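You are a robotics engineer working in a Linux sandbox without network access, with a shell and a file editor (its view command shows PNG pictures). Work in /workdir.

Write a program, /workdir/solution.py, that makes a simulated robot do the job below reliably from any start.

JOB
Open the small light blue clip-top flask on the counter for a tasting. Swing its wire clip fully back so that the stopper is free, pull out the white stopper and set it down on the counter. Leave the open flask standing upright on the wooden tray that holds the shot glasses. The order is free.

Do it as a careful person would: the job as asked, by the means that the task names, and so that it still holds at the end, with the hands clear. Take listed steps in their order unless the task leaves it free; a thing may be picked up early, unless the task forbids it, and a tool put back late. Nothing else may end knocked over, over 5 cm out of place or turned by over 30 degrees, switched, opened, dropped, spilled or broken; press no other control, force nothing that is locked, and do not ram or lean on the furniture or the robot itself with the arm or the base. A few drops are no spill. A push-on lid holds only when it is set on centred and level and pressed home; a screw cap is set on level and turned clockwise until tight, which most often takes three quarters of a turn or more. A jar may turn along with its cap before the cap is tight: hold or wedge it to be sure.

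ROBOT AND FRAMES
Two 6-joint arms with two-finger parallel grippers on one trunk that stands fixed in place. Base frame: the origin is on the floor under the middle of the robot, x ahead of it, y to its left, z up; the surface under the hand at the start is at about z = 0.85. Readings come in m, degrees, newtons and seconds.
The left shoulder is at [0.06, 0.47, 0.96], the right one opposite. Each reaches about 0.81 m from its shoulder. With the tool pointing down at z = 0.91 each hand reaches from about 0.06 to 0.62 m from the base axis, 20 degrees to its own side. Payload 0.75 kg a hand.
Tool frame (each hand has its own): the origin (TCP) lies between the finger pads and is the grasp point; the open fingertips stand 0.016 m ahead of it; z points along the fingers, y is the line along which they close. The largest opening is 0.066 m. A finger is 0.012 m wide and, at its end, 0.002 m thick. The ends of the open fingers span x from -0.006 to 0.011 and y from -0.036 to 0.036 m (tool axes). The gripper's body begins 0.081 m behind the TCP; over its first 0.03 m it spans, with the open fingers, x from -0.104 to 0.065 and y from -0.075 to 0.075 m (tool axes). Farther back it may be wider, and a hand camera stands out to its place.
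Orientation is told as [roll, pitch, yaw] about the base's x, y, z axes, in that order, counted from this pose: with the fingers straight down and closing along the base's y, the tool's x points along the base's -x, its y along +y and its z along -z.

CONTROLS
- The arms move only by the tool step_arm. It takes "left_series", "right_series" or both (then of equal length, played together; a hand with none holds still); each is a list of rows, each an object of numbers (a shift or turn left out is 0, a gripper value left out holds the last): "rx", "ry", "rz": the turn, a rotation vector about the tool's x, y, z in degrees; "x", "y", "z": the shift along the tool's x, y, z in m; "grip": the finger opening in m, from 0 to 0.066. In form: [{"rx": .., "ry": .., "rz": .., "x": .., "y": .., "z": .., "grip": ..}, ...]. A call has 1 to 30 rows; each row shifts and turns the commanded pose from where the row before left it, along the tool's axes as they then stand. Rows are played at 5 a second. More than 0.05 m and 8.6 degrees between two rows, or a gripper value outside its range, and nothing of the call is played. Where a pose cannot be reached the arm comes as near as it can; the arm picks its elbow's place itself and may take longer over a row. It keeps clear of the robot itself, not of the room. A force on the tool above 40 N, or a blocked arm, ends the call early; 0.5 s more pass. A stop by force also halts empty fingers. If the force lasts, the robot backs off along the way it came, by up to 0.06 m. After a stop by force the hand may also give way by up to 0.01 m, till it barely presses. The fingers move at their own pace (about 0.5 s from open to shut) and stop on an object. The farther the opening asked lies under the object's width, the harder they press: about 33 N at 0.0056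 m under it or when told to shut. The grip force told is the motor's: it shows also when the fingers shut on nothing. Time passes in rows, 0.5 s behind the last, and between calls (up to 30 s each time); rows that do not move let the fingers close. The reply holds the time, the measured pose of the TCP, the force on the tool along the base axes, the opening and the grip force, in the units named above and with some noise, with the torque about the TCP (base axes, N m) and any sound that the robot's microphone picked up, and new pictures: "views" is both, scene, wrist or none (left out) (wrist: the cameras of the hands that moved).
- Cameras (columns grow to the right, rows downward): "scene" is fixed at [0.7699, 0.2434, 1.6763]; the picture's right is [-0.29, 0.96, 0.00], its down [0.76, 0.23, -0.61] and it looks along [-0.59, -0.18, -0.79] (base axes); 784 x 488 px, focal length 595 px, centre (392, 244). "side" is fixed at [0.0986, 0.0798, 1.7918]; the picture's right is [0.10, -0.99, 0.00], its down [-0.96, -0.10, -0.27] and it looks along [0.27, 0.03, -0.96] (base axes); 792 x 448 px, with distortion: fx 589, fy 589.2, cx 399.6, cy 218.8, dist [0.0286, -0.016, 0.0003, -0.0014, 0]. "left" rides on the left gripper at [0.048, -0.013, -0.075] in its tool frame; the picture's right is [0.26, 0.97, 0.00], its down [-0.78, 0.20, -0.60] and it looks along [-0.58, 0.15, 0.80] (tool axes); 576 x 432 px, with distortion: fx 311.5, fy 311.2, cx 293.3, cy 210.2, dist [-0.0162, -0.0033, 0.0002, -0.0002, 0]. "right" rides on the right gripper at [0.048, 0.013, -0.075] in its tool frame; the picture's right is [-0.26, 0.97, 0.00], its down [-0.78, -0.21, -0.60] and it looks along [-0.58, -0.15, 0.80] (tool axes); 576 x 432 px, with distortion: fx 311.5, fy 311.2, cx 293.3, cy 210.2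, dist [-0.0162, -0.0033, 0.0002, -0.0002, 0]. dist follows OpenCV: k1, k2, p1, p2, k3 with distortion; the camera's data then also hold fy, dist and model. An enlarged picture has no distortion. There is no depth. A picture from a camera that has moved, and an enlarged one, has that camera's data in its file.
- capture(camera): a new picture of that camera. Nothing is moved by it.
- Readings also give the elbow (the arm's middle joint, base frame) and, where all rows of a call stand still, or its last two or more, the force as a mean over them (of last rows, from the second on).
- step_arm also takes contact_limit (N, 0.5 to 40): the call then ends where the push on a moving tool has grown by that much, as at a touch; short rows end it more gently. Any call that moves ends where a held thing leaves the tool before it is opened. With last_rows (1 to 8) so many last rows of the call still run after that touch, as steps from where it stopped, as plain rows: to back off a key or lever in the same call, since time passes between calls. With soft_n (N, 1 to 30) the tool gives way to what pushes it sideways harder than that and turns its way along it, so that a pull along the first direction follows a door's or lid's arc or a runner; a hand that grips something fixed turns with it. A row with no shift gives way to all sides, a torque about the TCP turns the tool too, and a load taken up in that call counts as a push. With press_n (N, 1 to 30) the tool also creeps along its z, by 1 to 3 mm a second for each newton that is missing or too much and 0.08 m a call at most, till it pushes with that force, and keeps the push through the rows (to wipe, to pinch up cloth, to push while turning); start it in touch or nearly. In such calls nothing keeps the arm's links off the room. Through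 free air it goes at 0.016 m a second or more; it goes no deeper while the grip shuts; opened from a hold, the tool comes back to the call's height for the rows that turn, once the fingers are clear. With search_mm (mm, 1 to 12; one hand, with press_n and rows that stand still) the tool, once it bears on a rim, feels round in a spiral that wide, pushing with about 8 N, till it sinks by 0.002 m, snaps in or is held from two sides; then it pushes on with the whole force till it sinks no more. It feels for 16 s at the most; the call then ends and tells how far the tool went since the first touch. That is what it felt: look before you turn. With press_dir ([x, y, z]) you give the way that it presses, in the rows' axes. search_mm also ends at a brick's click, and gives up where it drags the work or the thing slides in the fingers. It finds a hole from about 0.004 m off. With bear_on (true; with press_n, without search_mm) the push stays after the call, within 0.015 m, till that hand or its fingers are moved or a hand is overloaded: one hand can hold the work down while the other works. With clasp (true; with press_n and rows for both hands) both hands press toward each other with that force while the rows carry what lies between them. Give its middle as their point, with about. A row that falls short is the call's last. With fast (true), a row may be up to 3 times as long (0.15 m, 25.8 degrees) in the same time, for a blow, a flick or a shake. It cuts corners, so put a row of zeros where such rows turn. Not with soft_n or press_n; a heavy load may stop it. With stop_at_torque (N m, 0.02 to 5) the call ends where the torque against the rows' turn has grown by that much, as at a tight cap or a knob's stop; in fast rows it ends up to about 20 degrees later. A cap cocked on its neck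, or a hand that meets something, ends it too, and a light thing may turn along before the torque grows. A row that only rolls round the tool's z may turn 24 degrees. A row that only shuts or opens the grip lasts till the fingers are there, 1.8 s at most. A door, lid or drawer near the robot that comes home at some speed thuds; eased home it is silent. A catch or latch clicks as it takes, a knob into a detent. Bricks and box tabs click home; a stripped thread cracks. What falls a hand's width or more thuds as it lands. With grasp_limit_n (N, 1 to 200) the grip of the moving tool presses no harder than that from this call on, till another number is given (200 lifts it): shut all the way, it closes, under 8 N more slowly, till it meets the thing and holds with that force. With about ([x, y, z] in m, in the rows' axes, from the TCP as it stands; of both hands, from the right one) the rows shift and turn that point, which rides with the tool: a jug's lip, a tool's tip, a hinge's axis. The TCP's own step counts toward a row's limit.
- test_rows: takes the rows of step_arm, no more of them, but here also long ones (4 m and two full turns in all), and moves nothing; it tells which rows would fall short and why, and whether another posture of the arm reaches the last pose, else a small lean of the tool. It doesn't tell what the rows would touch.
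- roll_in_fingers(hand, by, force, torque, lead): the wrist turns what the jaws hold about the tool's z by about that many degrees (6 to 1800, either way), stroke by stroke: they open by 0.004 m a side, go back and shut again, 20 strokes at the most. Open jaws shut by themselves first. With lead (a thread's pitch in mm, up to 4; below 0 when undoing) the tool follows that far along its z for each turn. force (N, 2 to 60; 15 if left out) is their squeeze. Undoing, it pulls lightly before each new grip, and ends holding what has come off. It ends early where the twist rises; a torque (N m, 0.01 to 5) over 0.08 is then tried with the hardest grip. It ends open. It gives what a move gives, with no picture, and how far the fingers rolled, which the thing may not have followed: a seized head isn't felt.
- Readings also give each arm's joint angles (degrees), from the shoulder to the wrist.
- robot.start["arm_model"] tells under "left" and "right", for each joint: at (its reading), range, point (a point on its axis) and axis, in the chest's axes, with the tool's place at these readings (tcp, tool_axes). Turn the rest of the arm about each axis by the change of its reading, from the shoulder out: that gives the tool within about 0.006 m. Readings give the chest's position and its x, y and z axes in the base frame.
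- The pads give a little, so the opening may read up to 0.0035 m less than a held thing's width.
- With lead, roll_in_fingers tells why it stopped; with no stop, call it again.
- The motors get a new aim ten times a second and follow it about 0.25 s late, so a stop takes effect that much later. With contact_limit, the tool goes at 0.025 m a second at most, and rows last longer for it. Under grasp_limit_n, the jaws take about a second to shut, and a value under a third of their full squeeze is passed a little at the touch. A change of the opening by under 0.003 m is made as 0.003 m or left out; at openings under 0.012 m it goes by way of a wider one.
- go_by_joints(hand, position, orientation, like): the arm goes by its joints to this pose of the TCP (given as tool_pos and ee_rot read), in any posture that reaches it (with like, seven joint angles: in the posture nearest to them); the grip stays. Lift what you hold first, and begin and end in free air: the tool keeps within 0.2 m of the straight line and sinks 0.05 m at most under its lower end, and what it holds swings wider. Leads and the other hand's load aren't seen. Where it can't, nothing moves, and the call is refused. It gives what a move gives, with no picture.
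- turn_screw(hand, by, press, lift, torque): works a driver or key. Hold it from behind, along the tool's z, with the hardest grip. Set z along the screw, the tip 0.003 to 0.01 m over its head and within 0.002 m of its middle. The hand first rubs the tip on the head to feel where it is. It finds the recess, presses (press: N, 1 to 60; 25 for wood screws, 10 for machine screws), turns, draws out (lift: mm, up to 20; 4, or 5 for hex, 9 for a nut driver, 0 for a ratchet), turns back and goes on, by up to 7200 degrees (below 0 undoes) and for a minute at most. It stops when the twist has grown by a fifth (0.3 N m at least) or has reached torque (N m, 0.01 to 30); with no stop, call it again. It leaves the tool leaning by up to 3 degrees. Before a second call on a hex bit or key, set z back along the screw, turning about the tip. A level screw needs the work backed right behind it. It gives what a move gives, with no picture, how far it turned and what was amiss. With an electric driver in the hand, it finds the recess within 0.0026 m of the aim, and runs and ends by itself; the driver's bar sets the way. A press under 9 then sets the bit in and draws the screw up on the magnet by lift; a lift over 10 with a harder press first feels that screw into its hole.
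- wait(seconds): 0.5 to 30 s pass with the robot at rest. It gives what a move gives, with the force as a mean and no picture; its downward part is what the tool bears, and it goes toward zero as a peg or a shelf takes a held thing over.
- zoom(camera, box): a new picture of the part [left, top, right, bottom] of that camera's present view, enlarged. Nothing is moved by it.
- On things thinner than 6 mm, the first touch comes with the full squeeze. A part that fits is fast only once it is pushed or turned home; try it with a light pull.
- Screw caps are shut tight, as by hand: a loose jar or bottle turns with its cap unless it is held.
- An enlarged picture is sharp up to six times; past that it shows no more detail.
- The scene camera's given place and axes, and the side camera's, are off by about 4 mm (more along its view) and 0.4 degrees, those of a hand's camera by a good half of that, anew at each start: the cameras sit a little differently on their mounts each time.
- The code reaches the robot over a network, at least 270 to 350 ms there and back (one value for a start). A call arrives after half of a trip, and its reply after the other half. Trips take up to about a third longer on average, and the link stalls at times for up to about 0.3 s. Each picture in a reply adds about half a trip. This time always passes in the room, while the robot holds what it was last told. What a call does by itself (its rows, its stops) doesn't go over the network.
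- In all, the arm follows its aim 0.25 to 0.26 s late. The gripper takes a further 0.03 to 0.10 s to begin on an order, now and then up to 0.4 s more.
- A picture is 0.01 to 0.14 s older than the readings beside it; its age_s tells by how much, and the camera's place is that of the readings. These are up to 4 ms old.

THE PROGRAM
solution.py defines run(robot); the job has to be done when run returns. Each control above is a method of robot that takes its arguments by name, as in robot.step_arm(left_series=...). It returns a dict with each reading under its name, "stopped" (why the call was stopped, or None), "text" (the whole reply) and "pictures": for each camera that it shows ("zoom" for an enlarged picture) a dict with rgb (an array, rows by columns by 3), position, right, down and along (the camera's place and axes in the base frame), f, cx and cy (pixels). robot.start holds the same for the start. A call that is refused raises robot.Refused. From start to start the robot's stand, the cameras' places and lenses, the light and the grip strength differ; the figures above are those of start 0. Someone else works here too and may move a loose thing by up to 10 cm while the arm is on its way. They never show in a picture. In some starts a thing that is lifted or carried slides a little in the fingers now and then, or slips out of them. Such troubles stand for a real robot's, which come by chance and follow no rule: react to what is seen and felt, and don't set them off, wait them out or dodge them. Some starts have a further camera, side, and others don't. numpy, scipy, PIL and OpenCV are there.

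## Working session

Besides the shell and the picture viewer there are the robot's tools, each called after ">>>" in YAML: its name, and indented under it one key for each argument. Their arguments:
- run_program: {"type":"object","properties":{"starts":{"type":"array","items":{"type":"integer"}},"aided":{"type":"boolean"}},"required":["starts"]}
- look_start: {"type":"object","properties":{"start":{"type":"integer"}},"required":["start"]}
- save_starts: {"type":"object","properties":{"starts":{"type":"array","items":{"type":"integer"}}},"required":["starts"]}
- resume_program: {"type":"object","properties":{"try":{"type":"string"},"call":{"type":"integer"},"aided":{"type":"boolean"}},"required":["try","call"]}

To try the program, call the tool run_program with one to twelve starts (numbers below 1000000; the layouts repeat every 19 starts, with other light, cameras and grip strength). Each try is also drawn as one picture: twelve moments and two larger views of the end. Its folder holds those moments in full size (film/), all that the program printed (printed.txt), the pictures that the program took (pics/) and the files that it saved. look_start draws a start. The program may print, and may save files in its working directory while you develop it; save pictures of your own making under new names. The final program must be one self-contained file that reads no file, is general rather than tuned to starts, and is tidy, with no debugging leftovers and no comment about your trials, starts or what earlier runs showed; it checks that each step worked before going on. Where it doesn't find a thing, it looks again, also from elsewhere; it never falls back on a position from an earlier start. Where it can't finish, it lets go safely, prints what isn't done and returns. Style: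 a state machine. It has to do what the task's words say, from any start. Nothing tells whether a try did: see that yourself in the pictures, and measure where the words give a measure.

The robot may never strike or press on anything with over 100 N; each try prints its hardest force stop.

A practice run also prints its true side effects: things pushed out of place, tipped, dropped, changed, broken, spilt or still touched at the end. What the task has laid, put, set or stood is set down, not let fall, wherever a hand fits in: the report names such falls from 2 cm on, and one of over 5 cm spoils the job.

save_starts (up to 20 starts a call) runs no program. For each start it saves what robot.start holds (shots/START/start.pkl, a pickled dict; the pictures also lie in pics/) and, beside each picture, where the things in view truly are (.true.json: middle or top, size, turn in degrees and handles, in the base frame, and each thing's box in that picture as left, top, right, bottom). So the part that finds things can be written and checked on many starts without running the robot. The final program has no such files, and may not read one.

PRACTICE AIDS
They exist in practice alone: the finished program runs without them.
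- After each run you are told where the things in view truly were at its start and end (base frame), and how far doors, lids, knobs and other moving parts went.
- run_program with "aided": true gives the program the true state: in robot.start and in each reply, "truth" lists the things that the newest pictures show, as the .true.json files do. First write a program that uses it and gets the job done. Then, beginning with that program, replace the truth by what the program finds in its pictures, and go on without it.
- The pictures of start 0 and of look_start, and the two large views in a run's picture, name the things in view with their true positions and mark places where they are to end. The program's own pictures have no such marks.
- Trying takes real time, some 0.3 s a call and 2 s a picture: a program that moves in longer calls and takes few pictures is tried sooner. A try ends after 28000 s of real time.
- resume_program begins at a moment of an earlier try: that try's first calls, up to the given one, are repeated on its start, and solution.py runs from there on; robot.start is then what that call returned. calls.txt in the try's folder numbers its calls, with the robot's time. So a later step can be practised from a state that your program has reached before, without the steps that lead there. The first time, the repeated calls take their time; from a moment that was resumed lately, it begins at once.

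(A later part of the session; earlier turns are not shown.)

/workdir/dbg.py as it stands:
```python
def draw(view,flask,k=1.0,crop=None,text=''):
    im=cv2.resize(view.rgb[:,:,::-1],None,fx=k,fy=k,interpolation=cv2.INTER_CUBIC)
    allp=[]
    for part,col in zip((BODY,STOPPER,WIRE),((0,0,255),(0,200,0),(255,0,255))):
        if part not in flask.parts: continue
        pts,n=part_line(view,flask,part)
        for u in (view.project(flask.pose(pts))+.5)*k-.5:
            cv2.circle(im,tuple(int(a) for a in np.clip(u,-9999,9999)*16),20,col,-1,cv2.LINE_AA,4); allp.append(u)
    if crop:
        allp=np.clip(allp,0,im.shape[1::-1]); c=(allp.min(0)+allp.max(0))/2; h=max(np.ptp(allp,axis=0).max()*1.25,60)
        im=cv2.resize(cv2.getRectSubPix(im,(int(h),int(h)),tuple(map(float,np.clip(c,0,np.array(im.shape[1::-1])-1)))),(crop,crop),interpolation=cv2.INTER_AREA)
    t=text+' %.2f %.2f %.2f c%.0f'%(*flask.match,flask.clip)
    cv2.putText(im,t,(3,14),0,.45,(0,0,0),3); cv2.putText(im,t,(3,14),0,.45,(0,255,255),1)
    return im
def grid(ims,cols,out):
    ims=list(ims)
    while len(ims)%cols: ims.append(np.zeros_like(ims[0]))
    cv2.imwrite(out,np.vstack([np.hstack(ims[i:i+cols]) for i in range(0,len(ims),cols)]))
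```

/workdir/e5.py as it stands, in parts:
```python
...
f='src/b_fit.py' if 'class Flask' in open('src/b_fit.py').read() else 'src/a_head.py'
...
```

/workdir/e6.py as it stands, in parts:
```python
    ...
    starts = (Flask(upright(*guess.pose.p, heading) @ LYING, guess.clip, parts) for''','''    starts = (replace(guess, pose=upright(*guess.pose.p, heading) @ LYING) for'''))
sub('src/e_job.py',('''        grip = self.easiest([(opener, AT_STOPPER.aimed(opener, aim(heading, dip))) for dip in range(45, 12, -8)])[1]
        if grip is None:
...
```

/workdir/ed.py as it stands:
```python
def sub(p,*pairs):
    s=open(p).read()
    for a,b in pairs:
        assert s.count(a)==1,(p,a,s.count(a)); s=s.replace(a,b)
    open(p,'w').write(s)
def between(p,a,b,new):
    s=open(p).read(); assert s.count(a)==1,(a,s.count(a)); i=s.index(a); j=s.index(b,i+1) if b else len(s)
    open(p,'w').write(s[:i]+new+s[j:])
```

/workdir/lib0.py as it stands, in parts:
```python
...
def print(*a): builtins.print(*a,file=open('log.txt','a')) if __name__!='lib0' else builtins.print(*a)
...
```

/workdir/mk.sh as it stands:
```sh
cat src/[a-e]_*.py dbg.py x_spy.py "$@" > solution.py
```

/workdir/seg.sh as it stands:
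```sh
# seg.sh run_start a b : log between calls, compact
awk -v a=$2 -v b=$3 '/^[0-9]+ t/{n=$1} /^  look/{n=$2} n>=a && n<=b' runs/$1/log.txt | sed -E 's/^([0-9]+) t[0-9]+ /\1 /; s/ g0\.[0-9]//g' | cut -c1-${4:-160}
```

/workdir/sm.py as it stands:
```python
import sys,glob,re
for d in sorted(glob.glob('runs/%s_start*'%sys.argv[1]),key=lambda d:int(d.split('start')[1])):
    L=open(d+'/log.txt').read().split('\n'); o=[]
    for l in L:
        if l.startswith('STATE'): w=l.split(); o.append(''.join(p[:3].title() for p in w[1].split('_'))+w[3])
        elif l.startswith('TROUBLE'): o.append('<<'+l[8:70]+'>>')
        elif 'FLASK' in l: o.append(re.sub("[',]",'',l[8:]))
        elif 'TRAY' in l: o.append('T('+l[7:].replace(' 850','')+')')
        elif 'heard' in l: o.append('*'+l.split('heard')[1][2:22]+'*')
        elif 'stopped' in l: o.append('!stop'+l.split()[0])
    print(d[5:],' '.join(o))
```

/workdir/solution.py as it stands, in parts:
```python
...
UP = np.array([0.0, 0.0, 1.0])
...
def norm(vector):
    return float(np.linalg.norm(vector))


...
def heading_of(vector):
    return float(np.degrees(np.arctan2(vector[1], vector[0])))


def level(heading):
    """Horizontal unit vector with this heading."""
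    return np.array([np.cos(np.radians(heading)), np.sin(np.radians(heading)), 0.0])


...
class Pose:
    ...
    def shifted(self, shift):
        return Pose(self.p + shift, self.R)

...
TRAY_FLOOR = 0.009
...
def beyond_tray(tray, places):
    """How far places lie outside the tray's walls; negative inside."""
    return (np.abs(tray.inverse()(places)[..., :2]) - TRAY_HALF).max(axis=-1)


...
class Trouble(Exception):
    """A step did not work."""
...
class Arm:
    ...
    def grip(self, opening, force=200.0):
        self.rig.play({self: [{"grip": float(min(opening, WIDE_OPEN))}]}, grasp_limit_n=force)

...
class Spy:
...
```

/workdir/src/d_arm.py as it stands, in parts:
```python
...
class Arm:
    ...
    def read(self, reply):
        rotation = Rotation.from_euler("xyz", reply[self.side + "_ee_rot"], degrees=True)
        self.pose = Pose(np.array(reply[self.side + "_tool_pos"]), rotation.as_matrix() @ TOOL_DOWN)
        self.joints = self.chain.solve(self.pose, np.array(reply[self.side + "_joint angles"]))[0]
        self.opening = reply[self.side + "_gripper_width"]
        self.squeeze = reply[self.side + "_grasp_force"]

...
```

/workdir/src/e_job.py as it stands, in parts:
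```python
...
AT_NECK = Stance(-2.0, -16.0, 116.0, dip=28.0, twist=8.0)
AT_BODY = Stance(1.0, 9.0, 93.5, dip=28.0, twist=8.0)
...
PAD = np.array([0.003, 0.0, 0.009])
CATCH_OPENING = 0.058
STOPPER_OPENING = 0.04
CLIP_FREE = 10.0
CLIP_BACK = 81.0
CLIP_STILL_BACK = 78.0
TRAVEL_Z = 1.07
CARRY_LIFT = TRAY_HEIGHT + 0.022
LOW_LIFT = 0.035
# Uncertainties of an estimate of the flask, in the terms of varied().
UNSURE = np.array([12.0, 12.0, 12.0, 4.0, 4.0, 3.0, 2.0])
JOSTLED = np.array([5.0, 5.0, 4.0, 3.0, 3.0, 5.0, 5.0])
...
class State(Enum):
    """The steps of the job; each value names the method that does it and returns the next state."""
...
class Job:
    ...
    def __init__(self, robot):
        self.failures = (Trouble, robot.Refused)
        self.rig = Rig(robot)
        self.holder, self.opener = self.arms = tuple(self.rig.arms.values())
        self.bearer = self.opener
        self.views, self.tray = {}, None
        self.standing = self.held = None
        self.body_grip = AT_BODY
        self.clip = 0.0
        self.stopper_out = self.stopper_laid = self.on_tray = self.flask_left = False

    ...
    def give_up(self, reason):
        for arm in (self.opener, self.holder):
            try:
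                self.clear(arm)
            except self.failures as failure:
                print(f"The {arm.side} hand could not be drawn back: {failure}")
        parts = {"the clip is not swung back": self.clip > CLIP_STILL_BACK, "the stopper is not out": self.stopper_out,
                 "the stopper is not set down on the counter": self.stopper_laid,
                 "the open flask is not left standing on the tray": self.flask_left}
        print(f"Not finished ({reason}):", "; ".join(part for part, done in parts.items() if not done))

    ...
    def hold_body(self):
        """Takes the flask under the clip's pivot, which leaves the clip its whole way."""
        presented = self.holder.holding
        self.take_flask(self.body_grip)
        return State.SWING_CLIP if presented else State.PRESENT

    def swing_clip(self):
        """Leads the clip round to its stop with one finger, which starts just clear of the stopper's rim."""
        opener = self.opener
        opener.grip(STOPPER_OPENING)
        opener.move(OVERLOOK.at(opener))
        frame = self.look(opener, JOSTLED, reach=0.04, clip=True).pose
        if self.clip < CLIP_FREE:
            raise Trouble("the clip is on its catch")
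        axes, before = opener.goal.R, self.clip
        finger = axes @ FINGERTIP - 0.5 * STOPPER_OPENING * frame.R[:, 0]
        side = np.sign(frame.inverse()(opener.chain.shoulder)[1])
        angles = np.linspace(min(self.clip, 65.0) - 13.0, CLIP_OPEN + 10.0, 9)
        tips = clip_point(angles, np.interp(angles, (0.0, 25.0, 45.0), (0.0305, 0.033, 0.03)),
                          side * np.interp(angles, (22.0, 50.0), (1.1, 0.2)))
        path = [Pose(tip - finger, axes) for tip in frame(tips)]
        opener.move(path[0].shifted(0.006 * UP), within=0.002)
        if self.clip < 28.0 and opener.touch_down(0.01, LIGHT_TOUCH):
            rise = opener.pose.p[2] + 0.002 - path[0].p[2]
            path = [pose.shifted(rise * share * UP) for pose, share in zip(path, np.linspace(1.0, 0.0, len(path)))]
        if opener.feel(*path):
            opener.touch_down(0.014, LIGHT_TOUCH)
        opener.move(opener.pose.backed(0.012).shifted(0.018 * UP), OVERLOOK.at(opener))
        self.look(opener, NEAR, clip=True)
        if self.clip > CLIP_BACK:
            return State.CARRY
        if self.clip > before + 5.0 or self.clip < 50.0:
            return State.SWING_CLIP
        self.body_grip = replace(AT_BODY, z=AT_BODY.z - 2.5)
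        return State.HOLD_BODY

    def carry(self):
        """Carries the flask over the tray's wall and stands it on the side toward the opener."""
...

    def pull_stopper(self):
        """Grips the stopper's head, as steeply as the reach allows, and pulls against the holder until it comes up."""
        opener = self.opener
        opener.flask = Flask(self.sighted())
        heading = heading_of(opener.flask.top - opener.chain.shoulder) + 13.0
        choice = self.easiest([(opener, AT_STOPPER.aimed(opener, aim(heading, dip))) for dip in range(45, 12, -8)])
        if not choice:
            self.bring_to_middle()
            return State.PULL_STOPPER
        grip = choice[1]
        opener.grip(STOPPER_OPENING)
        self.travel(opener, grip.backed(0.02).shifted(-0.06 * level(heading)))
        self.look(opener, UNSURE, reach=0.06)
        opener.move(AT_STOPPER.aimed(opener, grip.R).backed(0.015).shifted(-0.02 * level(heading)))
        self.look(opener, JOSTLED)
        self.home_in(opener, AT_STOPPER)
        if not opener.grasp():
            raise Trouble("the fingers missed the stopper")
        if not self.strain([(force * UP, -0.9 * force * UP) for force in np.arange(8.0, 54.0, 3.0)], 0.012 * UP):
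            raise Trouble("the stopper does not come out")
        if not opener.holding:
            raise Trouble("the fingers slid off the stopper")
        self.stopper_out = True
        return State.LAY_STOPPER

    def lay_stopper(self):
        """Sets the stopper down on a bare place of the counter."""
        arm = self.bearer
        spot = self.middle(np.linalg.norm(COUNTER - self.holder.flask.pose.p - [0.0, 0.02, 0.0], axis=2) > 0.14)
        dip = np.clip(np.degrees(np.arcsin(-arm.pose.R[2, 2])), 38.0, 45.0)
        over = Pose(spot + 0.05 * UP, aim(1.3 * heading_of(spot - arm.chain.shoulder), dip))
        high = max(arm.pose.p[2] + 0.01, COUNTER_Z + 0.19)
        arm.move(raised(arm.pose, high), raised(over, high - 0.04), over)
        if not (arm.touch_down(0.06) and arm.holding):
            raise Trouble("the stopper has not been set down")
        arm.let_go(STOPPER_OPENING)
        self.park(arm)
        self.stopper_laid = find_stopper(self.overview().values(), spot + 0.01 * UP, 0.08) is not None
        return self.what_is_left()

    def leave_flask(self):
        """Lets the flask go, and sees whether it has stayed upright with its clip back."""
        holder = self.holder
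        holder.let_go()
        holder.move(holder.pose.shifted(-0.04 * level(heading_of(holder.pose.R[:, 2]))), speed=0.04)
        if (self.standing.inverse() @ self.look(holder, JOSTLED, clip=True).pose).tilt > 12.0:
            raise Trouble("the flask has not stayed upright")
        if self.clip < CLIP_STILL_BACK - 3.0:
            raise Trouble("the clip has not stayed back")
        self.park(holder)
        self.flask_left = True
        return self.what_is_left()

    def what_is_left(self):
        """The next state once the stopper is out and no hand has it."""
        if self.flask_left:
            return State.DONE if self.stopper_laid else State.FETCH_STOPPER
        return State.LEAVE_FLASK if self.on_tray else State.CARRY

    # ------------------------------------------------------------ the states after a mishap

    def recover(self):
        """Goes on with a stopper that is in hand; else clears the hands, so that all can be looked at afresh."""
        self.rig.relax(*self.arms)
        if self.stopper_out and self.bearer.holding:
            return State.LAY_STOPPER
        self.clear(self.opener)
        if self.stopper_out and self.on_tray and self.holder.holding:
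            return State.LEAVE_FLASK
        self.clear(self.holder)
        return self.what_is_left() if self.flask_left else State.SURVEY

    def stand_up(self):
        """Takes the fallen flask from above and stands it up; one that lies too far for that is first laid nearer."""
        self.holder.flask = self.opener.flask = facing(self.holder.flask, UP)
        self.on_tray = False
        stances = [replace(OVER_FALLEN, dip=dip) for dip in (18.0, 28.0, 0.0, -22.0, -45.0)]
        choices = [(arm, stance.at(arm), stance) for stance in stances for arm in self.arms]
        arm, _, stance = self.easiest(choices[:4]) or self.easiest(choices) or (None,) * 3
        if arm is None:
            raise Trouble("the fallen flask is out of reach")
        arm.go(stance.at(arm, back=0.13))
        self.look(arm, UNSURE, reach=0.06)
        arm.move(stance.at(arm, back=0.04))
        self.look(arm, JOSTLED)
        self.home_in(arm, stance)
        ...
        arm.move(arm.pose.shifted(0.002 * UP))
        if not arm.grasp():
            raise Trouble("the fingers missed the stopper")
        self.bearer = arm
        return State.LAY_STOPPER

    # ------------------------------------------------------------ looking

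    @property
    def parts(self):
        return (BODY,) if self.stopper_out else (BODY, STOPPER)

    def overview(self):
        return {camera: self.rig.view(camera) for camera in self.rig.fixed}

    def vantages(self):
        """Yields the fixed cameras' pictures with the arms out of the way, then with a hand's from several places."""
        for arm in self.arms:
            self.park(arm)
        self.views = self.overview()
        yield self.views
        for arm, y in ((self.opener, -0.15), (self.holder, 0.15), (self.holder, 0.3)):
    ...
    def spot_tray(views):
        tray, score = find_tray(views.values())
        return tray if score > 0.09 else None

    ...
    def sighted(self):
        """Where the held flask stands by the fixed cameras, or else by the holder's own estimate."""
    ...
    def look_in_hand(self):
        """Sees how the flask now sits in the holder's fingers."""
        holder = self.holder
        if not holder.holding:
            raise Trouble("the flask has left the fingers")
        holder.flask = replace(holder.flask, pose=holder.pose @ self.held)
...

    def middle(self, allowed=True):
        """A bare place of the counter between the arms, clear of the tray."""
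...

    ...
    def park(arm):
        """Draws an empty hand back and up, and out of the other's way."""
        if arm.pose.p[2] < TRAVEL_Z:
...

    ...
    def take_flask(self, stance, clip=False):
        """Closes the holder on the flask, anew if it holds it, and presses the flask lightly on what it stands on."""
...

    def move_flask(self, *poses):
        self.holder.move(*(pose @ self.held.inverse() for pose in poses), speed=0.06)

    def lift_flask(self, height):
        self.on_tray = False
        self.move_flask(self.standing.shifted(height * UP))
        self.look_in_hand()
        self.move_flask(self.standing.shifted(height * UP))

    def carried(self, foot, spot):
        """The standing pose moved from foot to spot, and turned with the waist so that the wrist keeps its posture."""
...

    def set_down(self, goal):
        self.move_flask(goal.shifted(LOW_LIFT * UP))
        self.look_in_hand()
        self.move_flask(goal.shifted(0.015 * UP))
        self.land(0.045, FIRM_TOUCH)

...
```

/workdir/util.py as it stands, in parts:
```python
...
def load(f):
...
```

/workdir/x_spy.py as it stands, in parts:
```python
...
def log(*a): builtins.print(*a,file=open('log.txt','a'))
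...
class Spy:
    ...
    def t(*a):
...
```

```bash
cd /workdir; python3 sm.py 033; cat runs/033_start*/printed.txt; cat > cl.py <<'E'
import sys,glob,re
for d in sorted(glob.glob('runs/%s_start*'%sys.argv[1])):
    o=[]
    for a in open(d+'/log.txt').read().split('STATE ')[1:]:
        c=re.findall(r' c(-?[\d.]+)',a); t=re.findall(r' t(\d+) c',a); F=[sum(float(x)**2 for x in f.split())**.5 for f in re.findall(r'F\[(.*?)\]',a)]
        if c and a[:3] not in('sur','app'): o.append('%s c%.0f t%d F%.0f'%(a[:3],float(c[-1]),max(map(int,t)),max(F)))
    print(d[14:],' | '.join(o))
E
python3 cl.py 033
```

```text
033_start33 Sur0 (438 -60 850 178 t0 50 80 41) T(484 204 0 0.33) App6 (438 -60 850 178 t0 49 80 41) HolNec17 Pre27 RelCat33 HolBod62 SwiCli77 Car101 T(484 202 0 0.32) SteFla127 PulSto142 *pop* LaySto173 LeaFla195
033_start34 Sur0 (439 -63 850 -179 t0 56 59 32) T(486 198 0 0.31) App6 (439 -63 850 -179 t0 56 58 32) HolNec17 Pre27 RelCat33 HolBod66 SwiCli84 SwiCli110 HolBod129 SwiCli145 Car165 T(486 198 0 0.25) SteFla189 PulSto208 *pop* LaySto227 LeaFla250
033_start35 Sur0 (439 -63 850 -179 t0 35 76 43) T(488 194 0 0.43) App6 (439 -63 850 -180 t0 34 76 43) HolNec17 Pre27 RelCat33 HolBod68 SwiCli83 Car111 T(484 196 0 0.35) SteFla135 PulSto153 *pop* LaySto174 LeaFla195
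033_start36 Sur0 (434 -61 850 177 t0 26 60 36) T(480 196 0 0.33) App5 (434 -61 850 177 t0 26 59 36) HolNec15 Pre28 RelCat34 HolBod66 SwiCli82 Car109 T(478 194 0 0.31) SteFla134 PulSto152 *pop* LaySto176 LeaFla195
033_start37 Sur0 (438 -60 850 180 t0 48 81 45) T(480 202 0 0.35) App6 (438 -60 850 -180 t0 48 81 46) HolNec17 Pre27 RelCat33 HolBod66 SwiCli82 Car106 T(480 200 0 0.33) SteFla131 PulSto147 *pop* LaySto172 LeaFla194
033_start38 Sur0 (395 -60 850 -179 t0 29 75 46) T(438 198 0 0.40) App6 (395 -60 850 -179 t0 29 76 46) HolNec17 Pre27 RelCat33 HolBod61 SwiCli80 Car103 T(438 198 0 0.33) SteFla129 PulSto144 *pop* LaySto163 LeaFla180
033_start39 Sur0 (488 -16 850 178 t0 33 82 44) T(534 244 0 0.50) App6 (488 -16 850 179 t0 33 83 45) HolNec17 Pre27 RelCat69 HolBod96 SwiCli111 Car134 !stop139 <<carry stopped in row 7 (left hand): the held thing left the to>> Rec139 Sur149 (453 -80 862 -109 t90 77 56 2) T(534 244 0 0.50) StaUp155 Rec181 Sur198 (413 -77 850 176 t0 28 92 32) T(534 244 0 0.50) App204 (413 -78 850 176 t0 28 92 32) HolBod215 Pre226 SwiCli232 Car251 T(532 246 0 0.45) SteFla276 PulSto291 *pop* LaySto312 LeaFla332
033_start40 Sur0 (441 -65 850 179 t0 42 62 27) T(486 198 0 0.44) App6 (441 -65 850 179 t0 38 62 27) HolNec17 Pre27 RelCat33 HolBod66 SwiCli82 Car109 T(486 198 0 0.39) SteFla134 PulSto153 *pop* LaySto176 LeaFla197
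33 hol c0 t1 F21 | pre c0 t1 F14 | rel c16 t5 F29 | hol c16 t5 F20 | swi c85 t0 F21 | car c85 t2 F22 | ste c84 t1 F14 | pul c84 t1 F24 | lay c84 t0 F9 | lea c84 t0 F17
34 hol c0 t1 F23 | pre c0 t1 F14 | rel c16 t4 F28 | hol c16 t2 F20 | swi c80 t0 F22 | swi c80 t0 F22 | hol c80 t1 F20 | swi c85 t1 F20 | car c85 t2 F21 | ste c84 t2 F16 | pul c85 t1 F25 | lay c85 t0 F10 | lea c85 t1 F15
35 hol c0 t1 F22 | pre c0 t1 F13 | rel c17 t5 F24 | hol c17 t5 F23 | swi c85 t1 F20 | car c85 t1 F28 | ste c85 t2 F17 | pul c85 t2 F21 | lay c85 t0 F14 | lea c85 t0 F16
36 hol c-0 t0 F26 | pre c0 t0 F13 | rel c18 t3 F29 | hol c17 t3 F22 | swi c85 t1 F21 | car c85 t1 F21 | ste c85 t1 F18 | pul c85 t0 F26 | lay c85 t0 F12 | lea c85 t0 F17
37 hol c0 t1 F19 | pre c0 t1 F11 | rel c16 t6 F28 | hol c16 t2 F20 | swi c85 t0 F21 | car c85 t1 F21 | ste c85 t1 F16 | pul c85 t1 F24 | lay c81 t2 F9 | lea c81 t2 F14
38 hol c0 t1 F18 | pre c0 t1 F14 | rel c20 t2 F20 | hol c19 t1 F19 | swi c85 t3 F19 | car c84 t2 F17 | ste c84 t2 F12 | pul c84 t0 F23 | lay c84 t0 F10 | lea c84 t0 F15
39 hol c0 t1 F18 | pre c0 t2 F24 | rel c18 t2 F22 | hol c18 t0 F20 | swi c84 t0 F20 | car c63 t91 F16 | rec c63 t91 F18 | sta c63 t91 F29 | rec c64 t2 F13 | hol c64 t0 F19 | pre c64 t0 F13 | swi c85 t0 F18 | car c85 t3 F18 | ste c84 t3 F16 | pul c84 t0 F20 | lay c84 t0 F10 | lea c84 t0 F14
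40 hol c0 t1 F22 | pre c0 t1 F11 | rel c17 t4 F29 | hol c16 t3 F21 | swi c85 t1 F21 | car c85 t1 F24 | ste c83 t2 F16 | pul c84 t1 F23 | lay c84 t1 F12 | lea c84 t2 F16
```

```bash
cd /workdir && sh seg.sh 033_start39 134 198 210; sh seg.sh 033_start37 165 200 150; sh seg.sh 033_start34 76 110 150
```

```text
  look 134 r d [-0.0 -4.7 2.4] r [-2.4 -0.1 1.9] m 51 73 52 clip 85 tool [1.9 32.7 170.6] h-91
STATE carry call 134
135 R7 [397 -135 1071] F[13 9 2] w40.0 | f[414 -51 920] y-89 t0 c84.3 s[418 -51 991] 
136 GO right 303 -268 1110 j 22 -27 0 116 31 66 -54 
  SIGHT 415 -56 850
139 L9 [416 -43 1012] F[2 -3 1] w0.0 g24.3 | f[482 -139 867] y-158 t91 c63.4 s[509 -205 863] stopped in row 7 (left hand): the held thing left the tool; the commanded pose is now the measured one
TROUBLE carry stopped in row 7 (left hand): the held thing left the tool; the commanded pose is now the measured one
STATE recover call 139
140 L6 [416 -43 1014] F[-0 -1 -8] w0.0 g23.8 R6 [303 -268 1109] F[-10 -2 -8] w40.0 | f[481 -140 867] y-158 t91 c63.4 s[509 -206 862] 
141 R2 [304 -268 1109] F[-8 -2 -8] w40.0 | f[481 -140 867] y-158 t91 c63.4 s[509 -206 862] 
142 R2 [304 -268 1109] F[-4 -2 -2] w48.0 | f[481 -140 867] y-158 t91 c63.4 s[509 -206 862] 
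143 R2 [304 -268 1109] F[-5 -3 -4] w66.0 | f[481 -140 867] y-158 t91 c63.4 s[509 -206 862] 
144 GO right 304 -269 1108 j 22 -27 0 116 31 66 -54 
145 L2 [417 -43 1017] F[3 -1 -7] w0.0 g24.5 | f[481 -140 867] y-158 t91 c63.4 s[509 -206 862] 
146 L2 [418 -44 1018] F[-1 0 -7] w8.1 | f[481 -140 867] y-158 t91 c63.4 s[509 -206 862] 
147 L2 [418 -44 1018] F[2 -1 -6] w66.0 | f[481 -140 867] y-158 t91 c63.4 s[509 -206 862] 
148 L8 [398 27 1086] F[13 -12 0] w66.0 | f[481 -140 867] y-158 t91 c63.4 s[509 -206 862] 
149 GO left 304 267 1109 j 22 -27 0 116 32 66 -55 
STATE survey call 149
150 GO left 303 268 1109 j 22 -27 0 116 32 66 -55 
151 GO right 303 -269 1109 j 22 -27 0 116 31 66 -54 
  FLASK ('453 -80 862', -109, 't90', '77 56 2')
  TRAY 534 244 850 0 0.50
STATE stand_up call 155
156 GO right 479 -148 1016 j 31 33 0 52 18 91 99 
  look 158 r d [4.0 -1.9 -0.8] r [-3.3 -1.6 -2.9] m 79 49 19 clip 85 tool [159.8 6.6 79.5] h180
159 R8 [486 -144 911] F[4 2 6] w66.0 | f[481 -140 867] y-158 t91 c63.4 s[509 -206 862] 
  look 161 r d [-2.1 8.6 4.4] r [-2.7 -1.1 2.0] m 80 42 14 clip 85 tool [53.5 -2.1 82.7] h-179
162 R5 [482 -139 872] F[3 1 6] w66.0 | f[481 -140 867] y-158 t91 c63.4 s[509 -206 862] 
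  look 164 r d [-1.9 1.3 -3.0] r [0.9 0.4 0.3] m 81 30 11 clip 85 tool [16.5 -1.1 74.5] h-179
165 R2 [481 -138 872] F[6 4 -6] w66.0 | f[481 -140 867] y-158 t91 c63.4 s[509 -206 862] 
  look 167 r d [0.0 -0.1 0.3] r [0.5 0.2 -0.2] m 82 30 10 clip 85 tool [15.9 -0.2 72.7] h-180
168 R2 [481 -138 868] F[3 2 5] w66.0 | f[481 -140 867] y-158 t91 c63.4 s[509 -206 862] 
169 R2 [481 -138 865] F[3 3 7] w66.0 | f[481 -140 867] y-158 t91 c63.4 s[509 -206 862] 
170 R2 [481 -137 863] F[4 1 6] w66.0 | f[481 -140 867] y-158 t91 c63.4 s[509 -206 862] 
171 R2 [481 -137 862] F[5 2 10] w65.5 | f[481 -140 867] y-158 t91 c63.4 s[509 -206 862] 
172 R2 [482 -137 862] F[-2 -2 11] w64.9 | f[481 -140 867] y-158 t91 c63.4 s[509 -206 862] 
173 R2 [482 -137 865] F[-1 -1 -8] w66.0 | f[481 -140 867] y-158 t91 c63.4 s[509 -206 862] 
174 R2 [482 -137 866] F[8 6 1] w50.1 g6.3 | f[484 -138 867] y-158 t90 c63.4 s[511 -205 863] 
175 R2 [482 -137 866] F[3 2 -2] w49.8 g30.4 | f[484 -139 867] y-158 t90 c63.4 s[511 -205 863] 
176 R10 [483 -137 992] F[-22 -16 -10] w49.8 g30.5 | f[484 -139 993] y-156 t90 c63.4 s[512 -204 990] 
  SPOT 410 -50 850 wish 410 -50 960
177 GO right 402 -48 1010 j 70 24 0 90 -78 64 110 
178 R5 [401 -49 953] F[1 2 4] w49.8 g29.9 | f[414 -71 944] y-95 t5 c63.4 s[423 -69 1015] 
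181 R2 [401 -49 950] F[2 3 4] w49.8 g30.5 | f[415 -71 941] y-95 t2 c63.4 s[421 -72 1013] 
STATE recover call 181
182 L3 [303 268 1109] F[-0 -2 -2] w66.0 R3 [401 -50 949] F[1 2 -3] w49.8 g30.5 | f[414 -72 940] y-95 t2 c63.4 s[421 -73 1012] 
183 R2 [400 -51 945] F[-0 3 3] w49.8 g30.1 | f[414 -73 936] y-95 t2 c63.4 s[420 -74 1007] 
184 R2 [400 -50 942] F[0 2 4] w49.8 g30.6 | f[414 -73 933] y-95 t2 c63.4 s[420 -74 1005] 
185 R2 [400 -50 938] F[-2 2 4] w49.8 g30.8 | f[414 -73 930] y-95 t2 c63.4 s[420 -74 1001] 
186 R2 [400 -51 936] F[-0 3 3] w49.8 g30.6 | f[414 -73 928] y-95 t2 c63.4 s[420 -74 999] 
187 R2 [400 -51 932] F[-1 -2 3] w49.8 g30.3 | f[414 -73 923] y-95 t2 c63.4 s[420 -74 995] 
188 R2 [400 -51 930] F[0 1 4] w49.8 g30.4 | f[414 -74 922] y-95 t2 c63.4 s[420 -75 993] 
189 R2 [400 -51 929] F[-1 0 5] w49.8 g30.2 | f[414 -73 920] y-95 t2 c63.4 s[420 -74 992] 
190 R2 [400 -50 929] F[-1 1 7] w49.8 g30.5 | f[414 -73 920] y-95 t2 c63.4 s[420 -74 992] 
191 R2 [400 -50 928] F[0 -2 10] w49.8 g30.6 | f[415 -72 920] y-95 t2 c63.4 s[420 -73 992] 
192 R2 [401 -50 928] F[-3 -7 11] w49.8 g30.6 | f[415 -72 920] y-95 t2 c63.4 s[421 -73 992] 
193 R6 [401 -50 928] F[0 1 -3] w49.8 g30.8 | f[415 -72 920] y-95 t2 c63.4 s[421 -72 992] 
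194 R2 [401 -50 928] F[1 4 -4] w57.8 | f[411 -72 920] y-95 t2 c63.4 s[412 -72 992] 
195 R2 [401 -50 928] F[2 3 -2] w65.8 | f[412 -72 920] y-95 t1 c63.5 s[415 -72 992] 
196 R13 [330 -68 1072] F[1 -1 -8] w65.8 | f[413 -72 920] y-95 t0 c63.5 s[416 -72 991] 
197 GO right 302 -270 1109 j 22 -27 0 116 31 66 -54 
198 GO left 303 270 1108 j 22 -27 0 116 31 66 -54 
STATE survey call 198
  look 165 r d [-0.0 0.4 -0.2] r [0.2 -0.1 0.2] m 49 65 53 clip 85 tool [4.0 7.5 151.2] h-123
166 R2 [430 96 1012] F[4 6 1] w18.6 g7.3 | f[428 105 929] y-75 t0 c85.0 s[432 106 1001] 
167 R2 [430 96 1012] F[5 5 1] w18.0 g24.0 | f[428 105 929] y-75 t0 c85.0 s[432 106 1001] 
168 L3 [424 117 949] F[-1 2 2] w30.0 g23.9 R3 [430 97 1012] F[0 -1 -4] w18.0 g24.9 | f[428 105 929] y-75 t0 c85.0 s[431 106 1000] 
169 L3 [424 117 949] F[4 -2 6] w30.0 g23.8 R3 [430 97 1013] F[-1 -1 -6] w18.0 g24.9 | f[429 105 930] y-75 t1 c85.0 s[432 106 1001] 
170 L3 [424 117 950] F[4 -2 5] w30.0 g23.9 R3 [430 97 1013] F[-11 -11 -12] w18.0 g24.2 | f[429 105 930] y-75 t1 c85.0 s[432 106 1001] 
171 L3 [424 118 948] F[2 -3 9] w30.0 g23.8 R3 [431 98 1033] F[-0 1 -8] w18.0 g24.8 | f[429 106 929] y-75 t1 c85.0 s[433 107 1022]  heard: pop
172 L6 [424 118 949] F[3 -1 -1] w30.0 g24.2 R6 [432 97 1032] F[-7 -9 -6] w18.0 g24.3 | f[429 106 929] y-75 t1 c85.0 s[433 106 1020] 
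STATE lay_stopper call 172
  SPOT 402 -54 850 wish 410 -50 960
173 R19 [407 -54 903] F[3 2 4] w18.0 g24.8 | f[429 106 929] y-75 t1 c85.0 s[409 -44 893] 
174 R2 [407 -54 900] F[-2 0 5] w18.0 g24.4 | f[429 106 929] y-75 t1 c85.0 s[409 -43 890] 
175 R2 [408 -53 898] F[-1 1 5] w18.0 g24.7 | f[429 106 929] y-75 t1 c85.0 s[410 -43 888] 
176 R2 [408 -53 896] F[2 2 4] w18.0 g24.5 | f[429 106 929] y-75 t1 c85.0 s[410 -42 887] 
177 R2 [408 -53 894] F[3 2 4] w18.0 g24.6 | f[429 106 929] y-75 t1 c85.0 s[410 -43 883] 
178 R2 [408 -53 890] F[2 4 4] w18.0 g24.1 | f[429 106 929] y-75 t1 c85.0 s[410 -43 880] 
179 R2 [408 -53 886] F[3 4 4] w18.0 g24.4 | f[429 106 929] y-75 t1 c85.0 s[410 -43 876] 
180 R2 [408 -53 883] F[1 3 5] w18.0 g25.0 | f[429 106 929] y-75 t1 c85.0 s[410 -43 874] 
181 R2 [408 -53 881] F[1 3 4] w18.0 g24.5 | f[429 106 929] y-75 t1 c85.0 s[410 -43 871] 
182 R2 [408 -53 877] F[2 3 5] w18.0 g24.4 | f[429 106 929] y-75 t1 c85.0 s[410 -42 868] 
183 R2 [408 -53 874] F[1 2 4] w18.0 g24.5 | f[429 106 929] y-75 t1 c85.0 s[410 -42 864] 
184 R2 [408 -53 872] F[2 3 5] w18.0 g24.5 | f[429 106 929] y-75 t1 c85.0 s[411 -42 862] 
185 R2 [408 -53 868] F[0 1 6] w18.0 g24.2 | f[429 106 929] y-75 t1 c85.0 s[410 -43 859] 
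186 R2 [408 -53 868] F[2 2 5] w18.0 g24.5 | f[429 106 929] y-75 t1 c85.0 s[411 -42 858] 
187 R2 [409 -52 868] F[1 3 8] w18.0 g24.8 | f[427 106 929] y-73 t2 c80.7 s[412 -42 858] 
188 R5 [409 -53 868] F[-1 1 -3] w18.0 g24.4 | f[427 106 929] y-73 t2 c80.7 s[412 -42 858] 
189 R2 [409 -53 868] F[2 4 -4] w26.1 | f[427 106 929] y-73 t2 c80.7 s[411 -43 858] 
190 R2 [410 -53 869] F[2 3 -1] w40.2 | f[427 106 929] y-73 t2 c80.7 s[411 -43 858] 
191 R16 [374 -111 1072] F[-2 1 -9] w40.2 | f[427 106 929] y-73 t2 c80.8 s[411 -43 858] 
192 GO right 303 -267 1113 j 22 -27 0 115 32 66 -54 
  STOPPER 406 -44 860
STATE leave_flask call 194
195 L2 [424 118 950] F[2 1 -3] w26.1 g24.0 | f[427 106 929] y-73 t1 c80.8 s[411 -43 858] 
196 L2 [424 118 950] F[1 -0 -2] w33.9 | f[426 105 929] y-73 t2 c80.8 s[411 -43 858] 
197 L2 [424 118 950] F[3 -1 -4] w66.0 | f[431 105 929] y-73 t2 c80.8 s[411 -43 858] 
198 L7 [407 153 950] F[11 -8 -5] w66.0 | f[430 106 929] y-73 t1 c80.8 s[411 -43 858] 
  look 200 l d [0.9 -0.8 -0.8] r [0.1 0.1 -0.4] m 78 6 54 clip 81 tool [12.1 -49.6 94.0] h102
  look 77 l d [0.7 -1.8 1.1] r [-0.1 -0.4 -0.0] m 70 44 35 clip 16 tool [2.9 -11.7 92.3] h98
78 L2 [435 -50 940] F[-11 13 3] w66.0 | f[436 -56 920] y-88 t0 c15.8 s[439 -56 991] 
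  look 80 l d [-0.4 1.0 -0.7] r [-0.1 0.0 0.1] m 72 43 36 clip 16 tool [2.1 -8.8 93.4] h97
81 L2 [436 -50 941] F[-11 10 2] w27.9 g7.8 | f[436 -56 920] y-88 t0 c15.8 s[440 -56 991] 
82 L2 [436 -50 940] F[-6 8 3] w27.5 g25.2 | f[436 -56 920] y-88 t0 c15.8 s[440 -56 991] 
83 L2 [436 -51 941] F[1 -1 4] w27.5 g25.3 | f[437 -57 920] y-87 t0 c15.8 s[440 -56 991] 
84 L2 [436 -51 941] F[-0 -2 6] w27.5 g25.1 | f[437 -57 920] y-87 t0 c15.8 s[441 -57 991] 
STATE swing_clip call 84
85 R2 [434 -110 1037] F[-4 -1 -8] w40.1 | f[437 -57 920] y-87 t0 c15.8 s[441 -57 991] 
86 R3 [438 -94 1019] F[-17 -10 -6] w40.1 | f[437 -57 920] y-87 t0 c15.8 s[441 -57 991] 
  look 88 r d [0.8 4.9 -0.7] r [-1.0 -1.8 1.9] m 69 65 38 clip 15 tool [1.3 40.7 175.7] h-90
89 R3 [417 -77 1011] F[18 11 2] w40.1 | f[437 -57 920] y-87 t0 c15.8 s[441 -57 991] 
90 R2 [417 -76 1006] F[1 -1 4] w40.1 | f[437 -57 920] y-87 t0 c15.8 s[441 -57 991] 
91 R2 [417 -76 1010] F[18 13 2] w40.1 | f[437 -57 920] y-87 t0 c15.8 s[441 -57 991] 
92 R2 [417 -76 1007] F[3 2 7] w40.1 | f[437 -57 920] y-87 t0 c15.8 s[441 -57 991] 
93 R2 [418 -77 1003] F[5 1 8] w40.1 | f[437 -57 920] y-87 t0 c15.8 s[441 -57 991] 
94 R2 [418 -76 1001] F[4 2 7] w40.1 | f[437 -57 920] y-87 t0 c15.8 s[441 -57 991] 
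95 R2 [418 -76 1000] F[7 4 10] w39.8 | f[437 -57 920] y-87 t0 c15.8 s[441 -57 991] 
96 R2 [418 -77 995] F[4 1 6] w40.1 | f[437 -57 920] y-87 t0 c15.8 s[441 -57 992] 
97 R3 [417 -77 1002] F[-1 -1 -9] w40.1 | f[437 -57 920] y-87 t0 c15.8 s[441 -57 992] 
98 R3 [411 -77 1004] F[18 11 3] w40.1 | f[437 -57 920] y-87 t0 c15.8 s[441 -57 992] 
99 R3 [405 -76 1002] F[18 12 2] w40.1 | f[437 -57 920] y-87 t0 c24.3 s[441 -57 992] 
100 R3 [400 -73 996] F[16 11 2] w40.1 | f[437 -57 920] y-87 t0 c39.5 s[441 -57 991] 
101 R3 [396 -68 991] F[3 1 7] w40.1 | f[437 -57 920] y-87 t0 c45.7 s[441 -57 991] 
102 R3 [392 -68 987] F[16 12 1] w40.1 | f[437 -57 920] y-87 t0 c56.3 s[441 -57 991] 
103 R3 [390 -69 982] F[15 12 1] w40.1 | f[437 -57 920] y-87 t0 c66.6 s[441 -57 991] 
104 R3 [389 -69 975] F[4 3 7] w40.1 | f[437 -57 920] y-87 t0 c79.7 s[441 -57 991] 
105 R3 [389 -68 975] F[3 2 12] w39.8 | f[437 -57 920] y-87 t0 c79.8 s[441 -57 991] 
106 R2 [389 -67 974] F[1 -0 7] w39.8 | f[437 -57 920] y-87 t0 c79.8 s[441 -57 991] 
107 R2 [389 -67 973] F[5 3 9] w39.8 | f[437 -57 920] y-87 t0 c79.9 s[441 -57 991] 
108 R7 [439 -88 1018] F[-17 -10 -6] w40.1 | f[437 -57 920] y-87 t0 c79.9 s[441 -57 991] 
  look 110 r d [0.3 0.4 0.4] r [1.0 -0.3 -2.8] m 65 79 49 clip 81 tool [-1.8 34.4 175.9] h-87
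STATE swing_clip call 110
```

View /workdir/runs/033_start39/film.png

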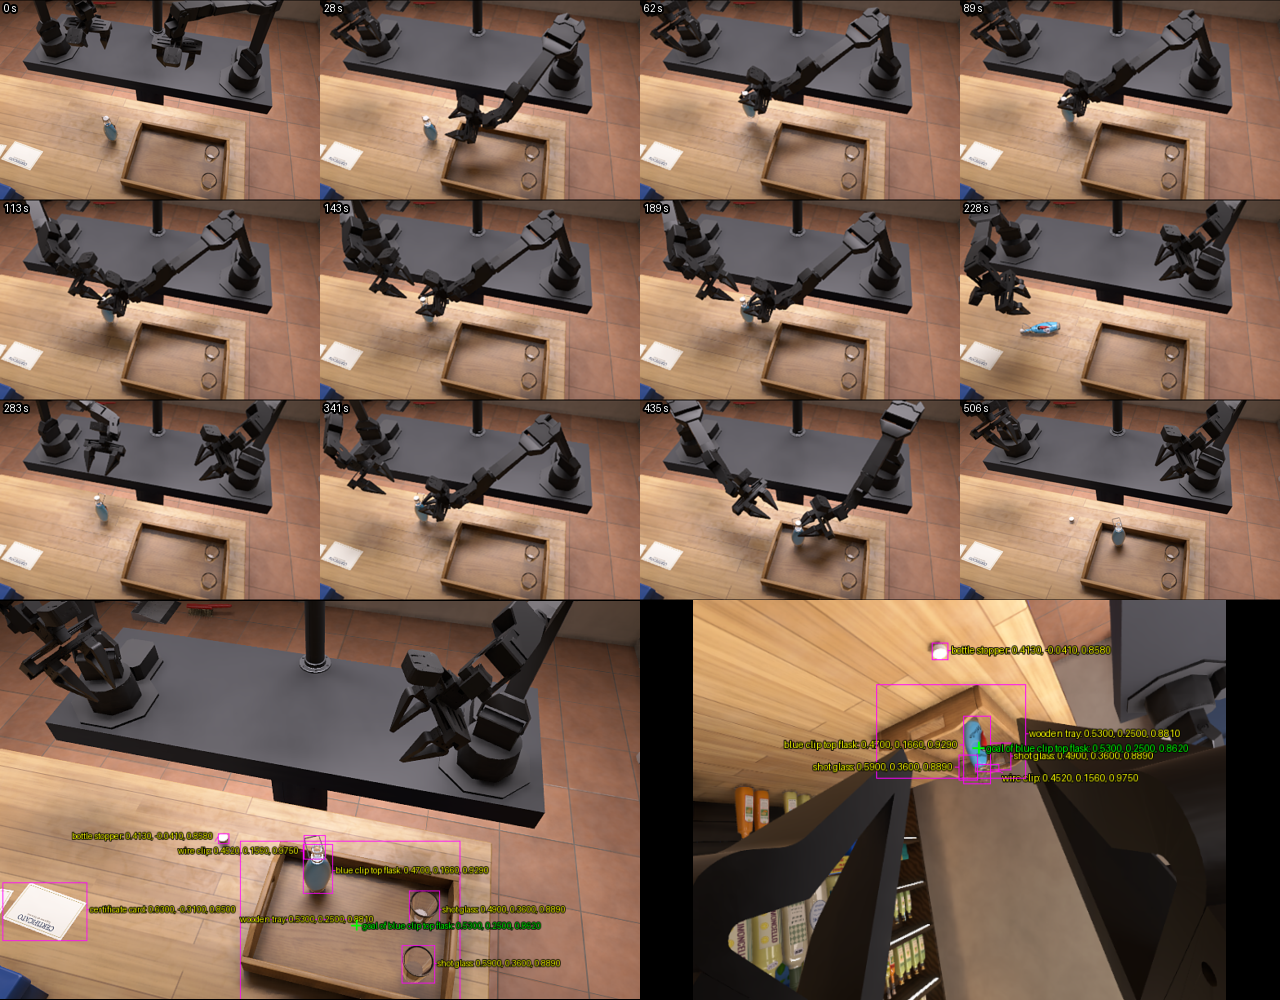

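```bash
cd /workdir && grep -n "def carry" -A32 src_v1/e_job.py | head -70; for d in runs/029_start2[0-7] runs/026_start1*; do grep -E "^[0-9]+ t.*f\[" $d/log.txt | tail -1 | sed 's/.*| //'; grep TRAY $d/log.txt | tail -1; done
```

```text
230:    def carry(self):
231-        """Carries the flask over the tray's wall and stands it on a bare place near the middle."""
232-        holder = self.holder
233-        self.travel(self.opener, self.parking())
234-        toward = level(heading_of(holder.flask.pose.p - self.tray.p))
235-        spot = free_spot(self.views, self.tray.p + 0.04 * toward, beyond_tray(self.tray, COUNTER) < -0.07, TRAY_FLOOR)
236-        self.lift_flask()
237-        for _ in range(3):
238-            goal = self.carried_to(spot)
239-            self.move_flask(goal.shifted((CARRY_LIFT - TRAY_FLOOR) * UP))
240-            tray = self.spot_tray([self.rig.view(camera) for camera in self.rig.fixed]) or self.tray
241-            if norm(tray.p - self.tray.p) < 0.025:
242-                break
243-            spot, self.tray = spot + tray.p - self.tray.p, tray
244-        self.set_down(goal)
245-        self.on_tray = True
246-        holder.let_go()
247-        return State.INSPECT
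248-
249-    def inspect(self):
250-        """Draws the holder back and sees whether the flask has stayed upright with its clip back."""
251-        holder = self.holder
252-        holder.move(holder.pose.shifted(-0.04 * level(heading_of(holder.pose.R[:, 2]))), speed=0.04)
253-        flask = self.look(holder, JOSTLED, clip=True)
254-        if (self.standing.inverse() @ flask.pose).tilt > 12.0 or self.clip < CLIP_BACK - 3.0:
255-            raise Trouble("the flask or its clip has not stayed as it was left")
256-        holder.move(holder.pose.shifted(0.12 * UP).backed(0.03))
257-        return State.DONE
258-
259-    def recover(self):
260-        """Sets down what the hands hold and draws them back, so that all can be looked at afresh."""
261-        holder, opener = self.holder, self.opener
262-        self.rig.relax(holder, opener)
f[512 220 929] y-52 t0 c84.5 s[430 -196 858] 
  TRAY 534 256 850 0 0.36
f[472 168 929] y-53 t0 c85.0 s[472 -185 858] 
  TRAY 492 200 850 0 0.34
f[430 149 929] y-62 t0 c85.0 s[425 -206 858] 
  TRAY 434 202 850 0 0.31
f[516 213 929] y-57 t0 c85.0 s[408 -178 858] 
  TRAY 536 252 850 0 0.38
f[484 191 929] y-53 t0 c82.1 s[450 -194 858] 
  TRAY 482 204 850 0 0.30
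f[438 -120 867] y-159 t90 c61.5 s[393 -192 858] 
  TRAY 434 200 850 0 0.37
f[517 199 929] y-58 t0 c85.0 s[420 -182 858] 
  TRAY 534 244 850 0 0.34
f[468 166 929] y-68 t0 c85.0 s[454 -201 858] 
  TRAY 480 202 850 0 0.32
f[466 163 929] y-59 t0 c83.6 s[457 -202 858] 
  TRAY 482 202 850 0 0.29
f[484 157 929] y-67 t0 c85.0 s[467 -190 858] 
  TRAY 490 204 850 0 0.35
f[482 138 929] y-62 t0 c85.0 s[498 -180 858] 
  TRAY 486 196 850 0 0.37
f[475 163 929] y-63 t0 c85.0 s[473 -199 858] 
  TRAY 482 198 850 0 0.37
f[475 165 929] y-52 t0 c85.0 s[472 -203 858] 
  TRAY 486 198 850 0 0.33
```

```bash
cd /workdir && cat > e.py <<'E'
from ed import *
P='src/e_job.py'
between(P,'    def carry(self)','    def pull_stopper','''    def carry(self):
        """Stands the flask on the tray: within the opener's reach while it is stoppered, else near the middle."""
        self.park(self.opener)
        foot = self.sighted().p
        height = SHORT_LIFT if beyond_tray(self.tray, foot) < 0.0 else CARRY_LIFT
        self.lift_flask(height)
        for _ in range(3):
            before = self.tray
            toward = level(heading_of(self.opener.chain.shoulder - before.p))
            spot = before.p + (0.04 if self.stopper_out else 0.11) * toward + TRAY_FLOOR * UP
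            goal = self.carried(foot, spot)
            self.move_flask(goal.shifted((foot[2] + height - spot[2]) * UP))
            self.tray = self.spot_tray(self.overview()) or before
            if norm(self.tray.p - before.p) < 0.015:
                break
        self.set_down(goal, min(height, LOW_LIFT))
        if beyond_tray(self.tray, self.sighted().p) > -0.015:
            raise Trouble("the flask has missed the tray")
        return State.LEAVE_FLASK if self.stopper_out else State.STEADY_FLASK

    def steady_flask(self):
        """Lets the flask settle on the tray, sees whether the clip has stayed back, and takes a new grip."""
        self.take_body(clip=True)
        return State.PULL_STOPPER if self.clip_back else State.PRESENT

''')
between(P,'    def what_is_left','    # ------------------------------------------------------------ the states after','')
sub(P,('LOW_LIFT = 0.035\n','LOW_LIFT = 0.035\nSHORT_LIFT = 0.015\n'),
('CLIP_STILL_BACK = 78.0\n',''),
('CATCH_OPENING = 0.058\n','BODY_OPENING = 0.0285\nCATCH_OPENING = 0.058\n'),
('self.stopper_laid = self.on_tray = self.flask_left','self.stopper_laid = self.flask_left'),
('self.clip > CLIP_STILL_BACK, "the stopper','self.clip_back, "the stopper'),
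('''        self.take_flask(self.body_grip)
        return State.SWING_CLIP if presented else State.PRESENT
''','''        self.take_body()
        if presented:
            return State.SWING_CLIP
        return State.CARRY if self.clip_back else State.PRESENT
'''),
('replace(AT_BODY, z=AT_BODY.z - 2.5)','replace(AT_BODY, z=max(self.body_grip.z - 2.0, AT_BODY.z - 4.0))'),
('''is not None
        return self.what_is_left()
''','''is not None
        if not self.flask_left:
            return State.CARRY
        return State.DONE if self.stopper_laid else State.FETCH_STOPPER
'''),
('''        if self.clip < CLIP_STILL_BACK - 3.0:''','        if not self.clip_back:'),
('''        self.flask_left = True
        return self.what_is_left()
''','''        self.flask_left = True
        return State.DONE if self.stopper_laid else State.FETCH_STOPPER
'''),
('''        if self.stopper_out and self.on_tray and self.holder.holding:
            return State.LEAVE_FLASK
''',''),
('return self.what_is_left() if self.flask_left','return State.FETCH_STOPPER if self.flask_left'),
('''UP)
        self.on_tray = False
''','UP)\n'),
('''height):
        self.on_tray = False
''','height):\n'),
('''    def overview(self):''','''    @property
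    def clip_back(self):
        """Whether the clip was last seen at its stop; without the stopper to go by, its angle is less sure."""
        return self.clip > CLIP_BACK - (6.0 if self.stopper_out else 2.0)

    def overview(self):'''),
('''    def move_flask(self''','''    def take_body(self, clip=False):
        """Takes the flask by the body; higher up, if too wide an opening tells that a finger lies on the charm."""
        for _ in range(3):
            self.take_flask(self.body_grip, clip)
            if self.holder.opening < BODY_OPENING:
                break
            self.body_grip = replace(AT_BODY, z=min(self.body_grip.z + 1.0, AT_BODY.z + 3.0))

    def move_flask(self'''),
('''    def set_down(self, goal):
        self.move_flask(goal.shifted(LOW_LIFT * UP))
        self.look_in_hand()
        self.move_flask(goal.shifted(0.015 * UP))
''','''    def set_down(self, goal, height):
        """Sets the flask upright at this height over its goal, and lowers it."""
        self.move_flask(goal.shifted(height * UP))
        self.look_in_hand()
        self.move_flask(goal.shifted(SHORT_LIFT * UP))
'''),
('''        self.set_down(goal)
        self.take_flask(AT_NECK if self.clip < CLIP_FREE else self.body_grip)
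''','''        self.set_down(goal, LOW_LIFT)
        if self.clip < CLIP_FREE:
            self.take_flask(AT_NECK)
        else:
            self.take_body()
'''))
E
python3 e.py; grep -n "on_tray\|what_is_left" src/*.py
cat > x_drop.py <<'E'

# practice only: mishaps made on purpose, chosen by the start's own first reading
def _mishaps():
    seen={}
    get=Spy.__getattr__
    def g(s,name):
        call=get(s,name)
        def c(**kw):
            st,side,nth,frac=s.plan
            rows=kw.get(side+'_series')
            if name=='step_arm' and s.state==st and rows and len(rows)>6 and not s.done:
                s.cnt+=1
                if s.cnt==nth:
                    s.done=True; k=max(int(len(rows)*frac),1); log('MISHAP',s.plan)
                    call(**{side+'_series':rows[:k]+[{'x':0.},{'grip':.066},{'x':0.},{'x':0.},{'x':0.}]})
                    r=dict(call(**{side+'_series':[{'x':0.}]})); a=s.job.rig.arms[side]; a.read(r)
                    r=dict(get(s,'go_by_joints')(hand=side,position=r[side+'_tool_pos'],orientation=r[side+'_ee_rot'],like=r[side+'_joint angles'])); r['stopped']='made to drop'; return r
            return call(**kw)
        return c
    Spy.__getattr__=g
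    for st in State:
        if st is State.DONE: continue
        def make(name,fn):
            def w(self): self.rig.robot.state=name; return fn(self)
            return w
        setattr(Job,st.value,make(st.value,getattr(Job,st.value)))
_mishaps()
def run(robot):
    import os,re
    key=int(abs(robot.start['pictures']['scene']['position'][0])*1e4)
    s=Spy(robot); s.plan=PLANS[key%len(PLANS)]; s.cnt=0; s.done=False; s.state=''
    if (key//7)%2: s.start=dict(robot.start); s.start['pictures']={k:v for k,v in robot.start['pictures'].items() if k!='side'}; log('NO SIDE')
    j=s.job=Job(s); j.run(); log('END')
E
echo "PLANS=[('carry','left',2,.3),('carry','left',2,.6),('carry','left',2,.95),('lay_stopper','right',1,.25),('lay_stopper','right',1,.55),('lay_stopper','right',1,.8)]" > tmp/plans.py; sh mk.sh x_drop.py tmp/plans.py; python3 -c "
import solution,pickle
for n in range(20):
    k=int(abs(pickle.load(open('shots/%d/start.pkl'%n,'rb'))['pictures']['scene']['position'][0])*1e4); print(n,k%6,(k//7)%2,end=' | ')"
```

```text
0 1 1 | 1 5 0 | 2 2 1 | 3 5 1 | 4 5 0 | 5 5 1 | 6 0 0 | 7 5 1 | 8 4 1 | 9 1 1 | 10 1 1 | 11 4 0 | 12 4 0 | 13 2 0 | 14 1 0 | 15 4 0 | 16 2 1 | 17 0 0 | 18 3 1 | 19 2 0 | 
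```

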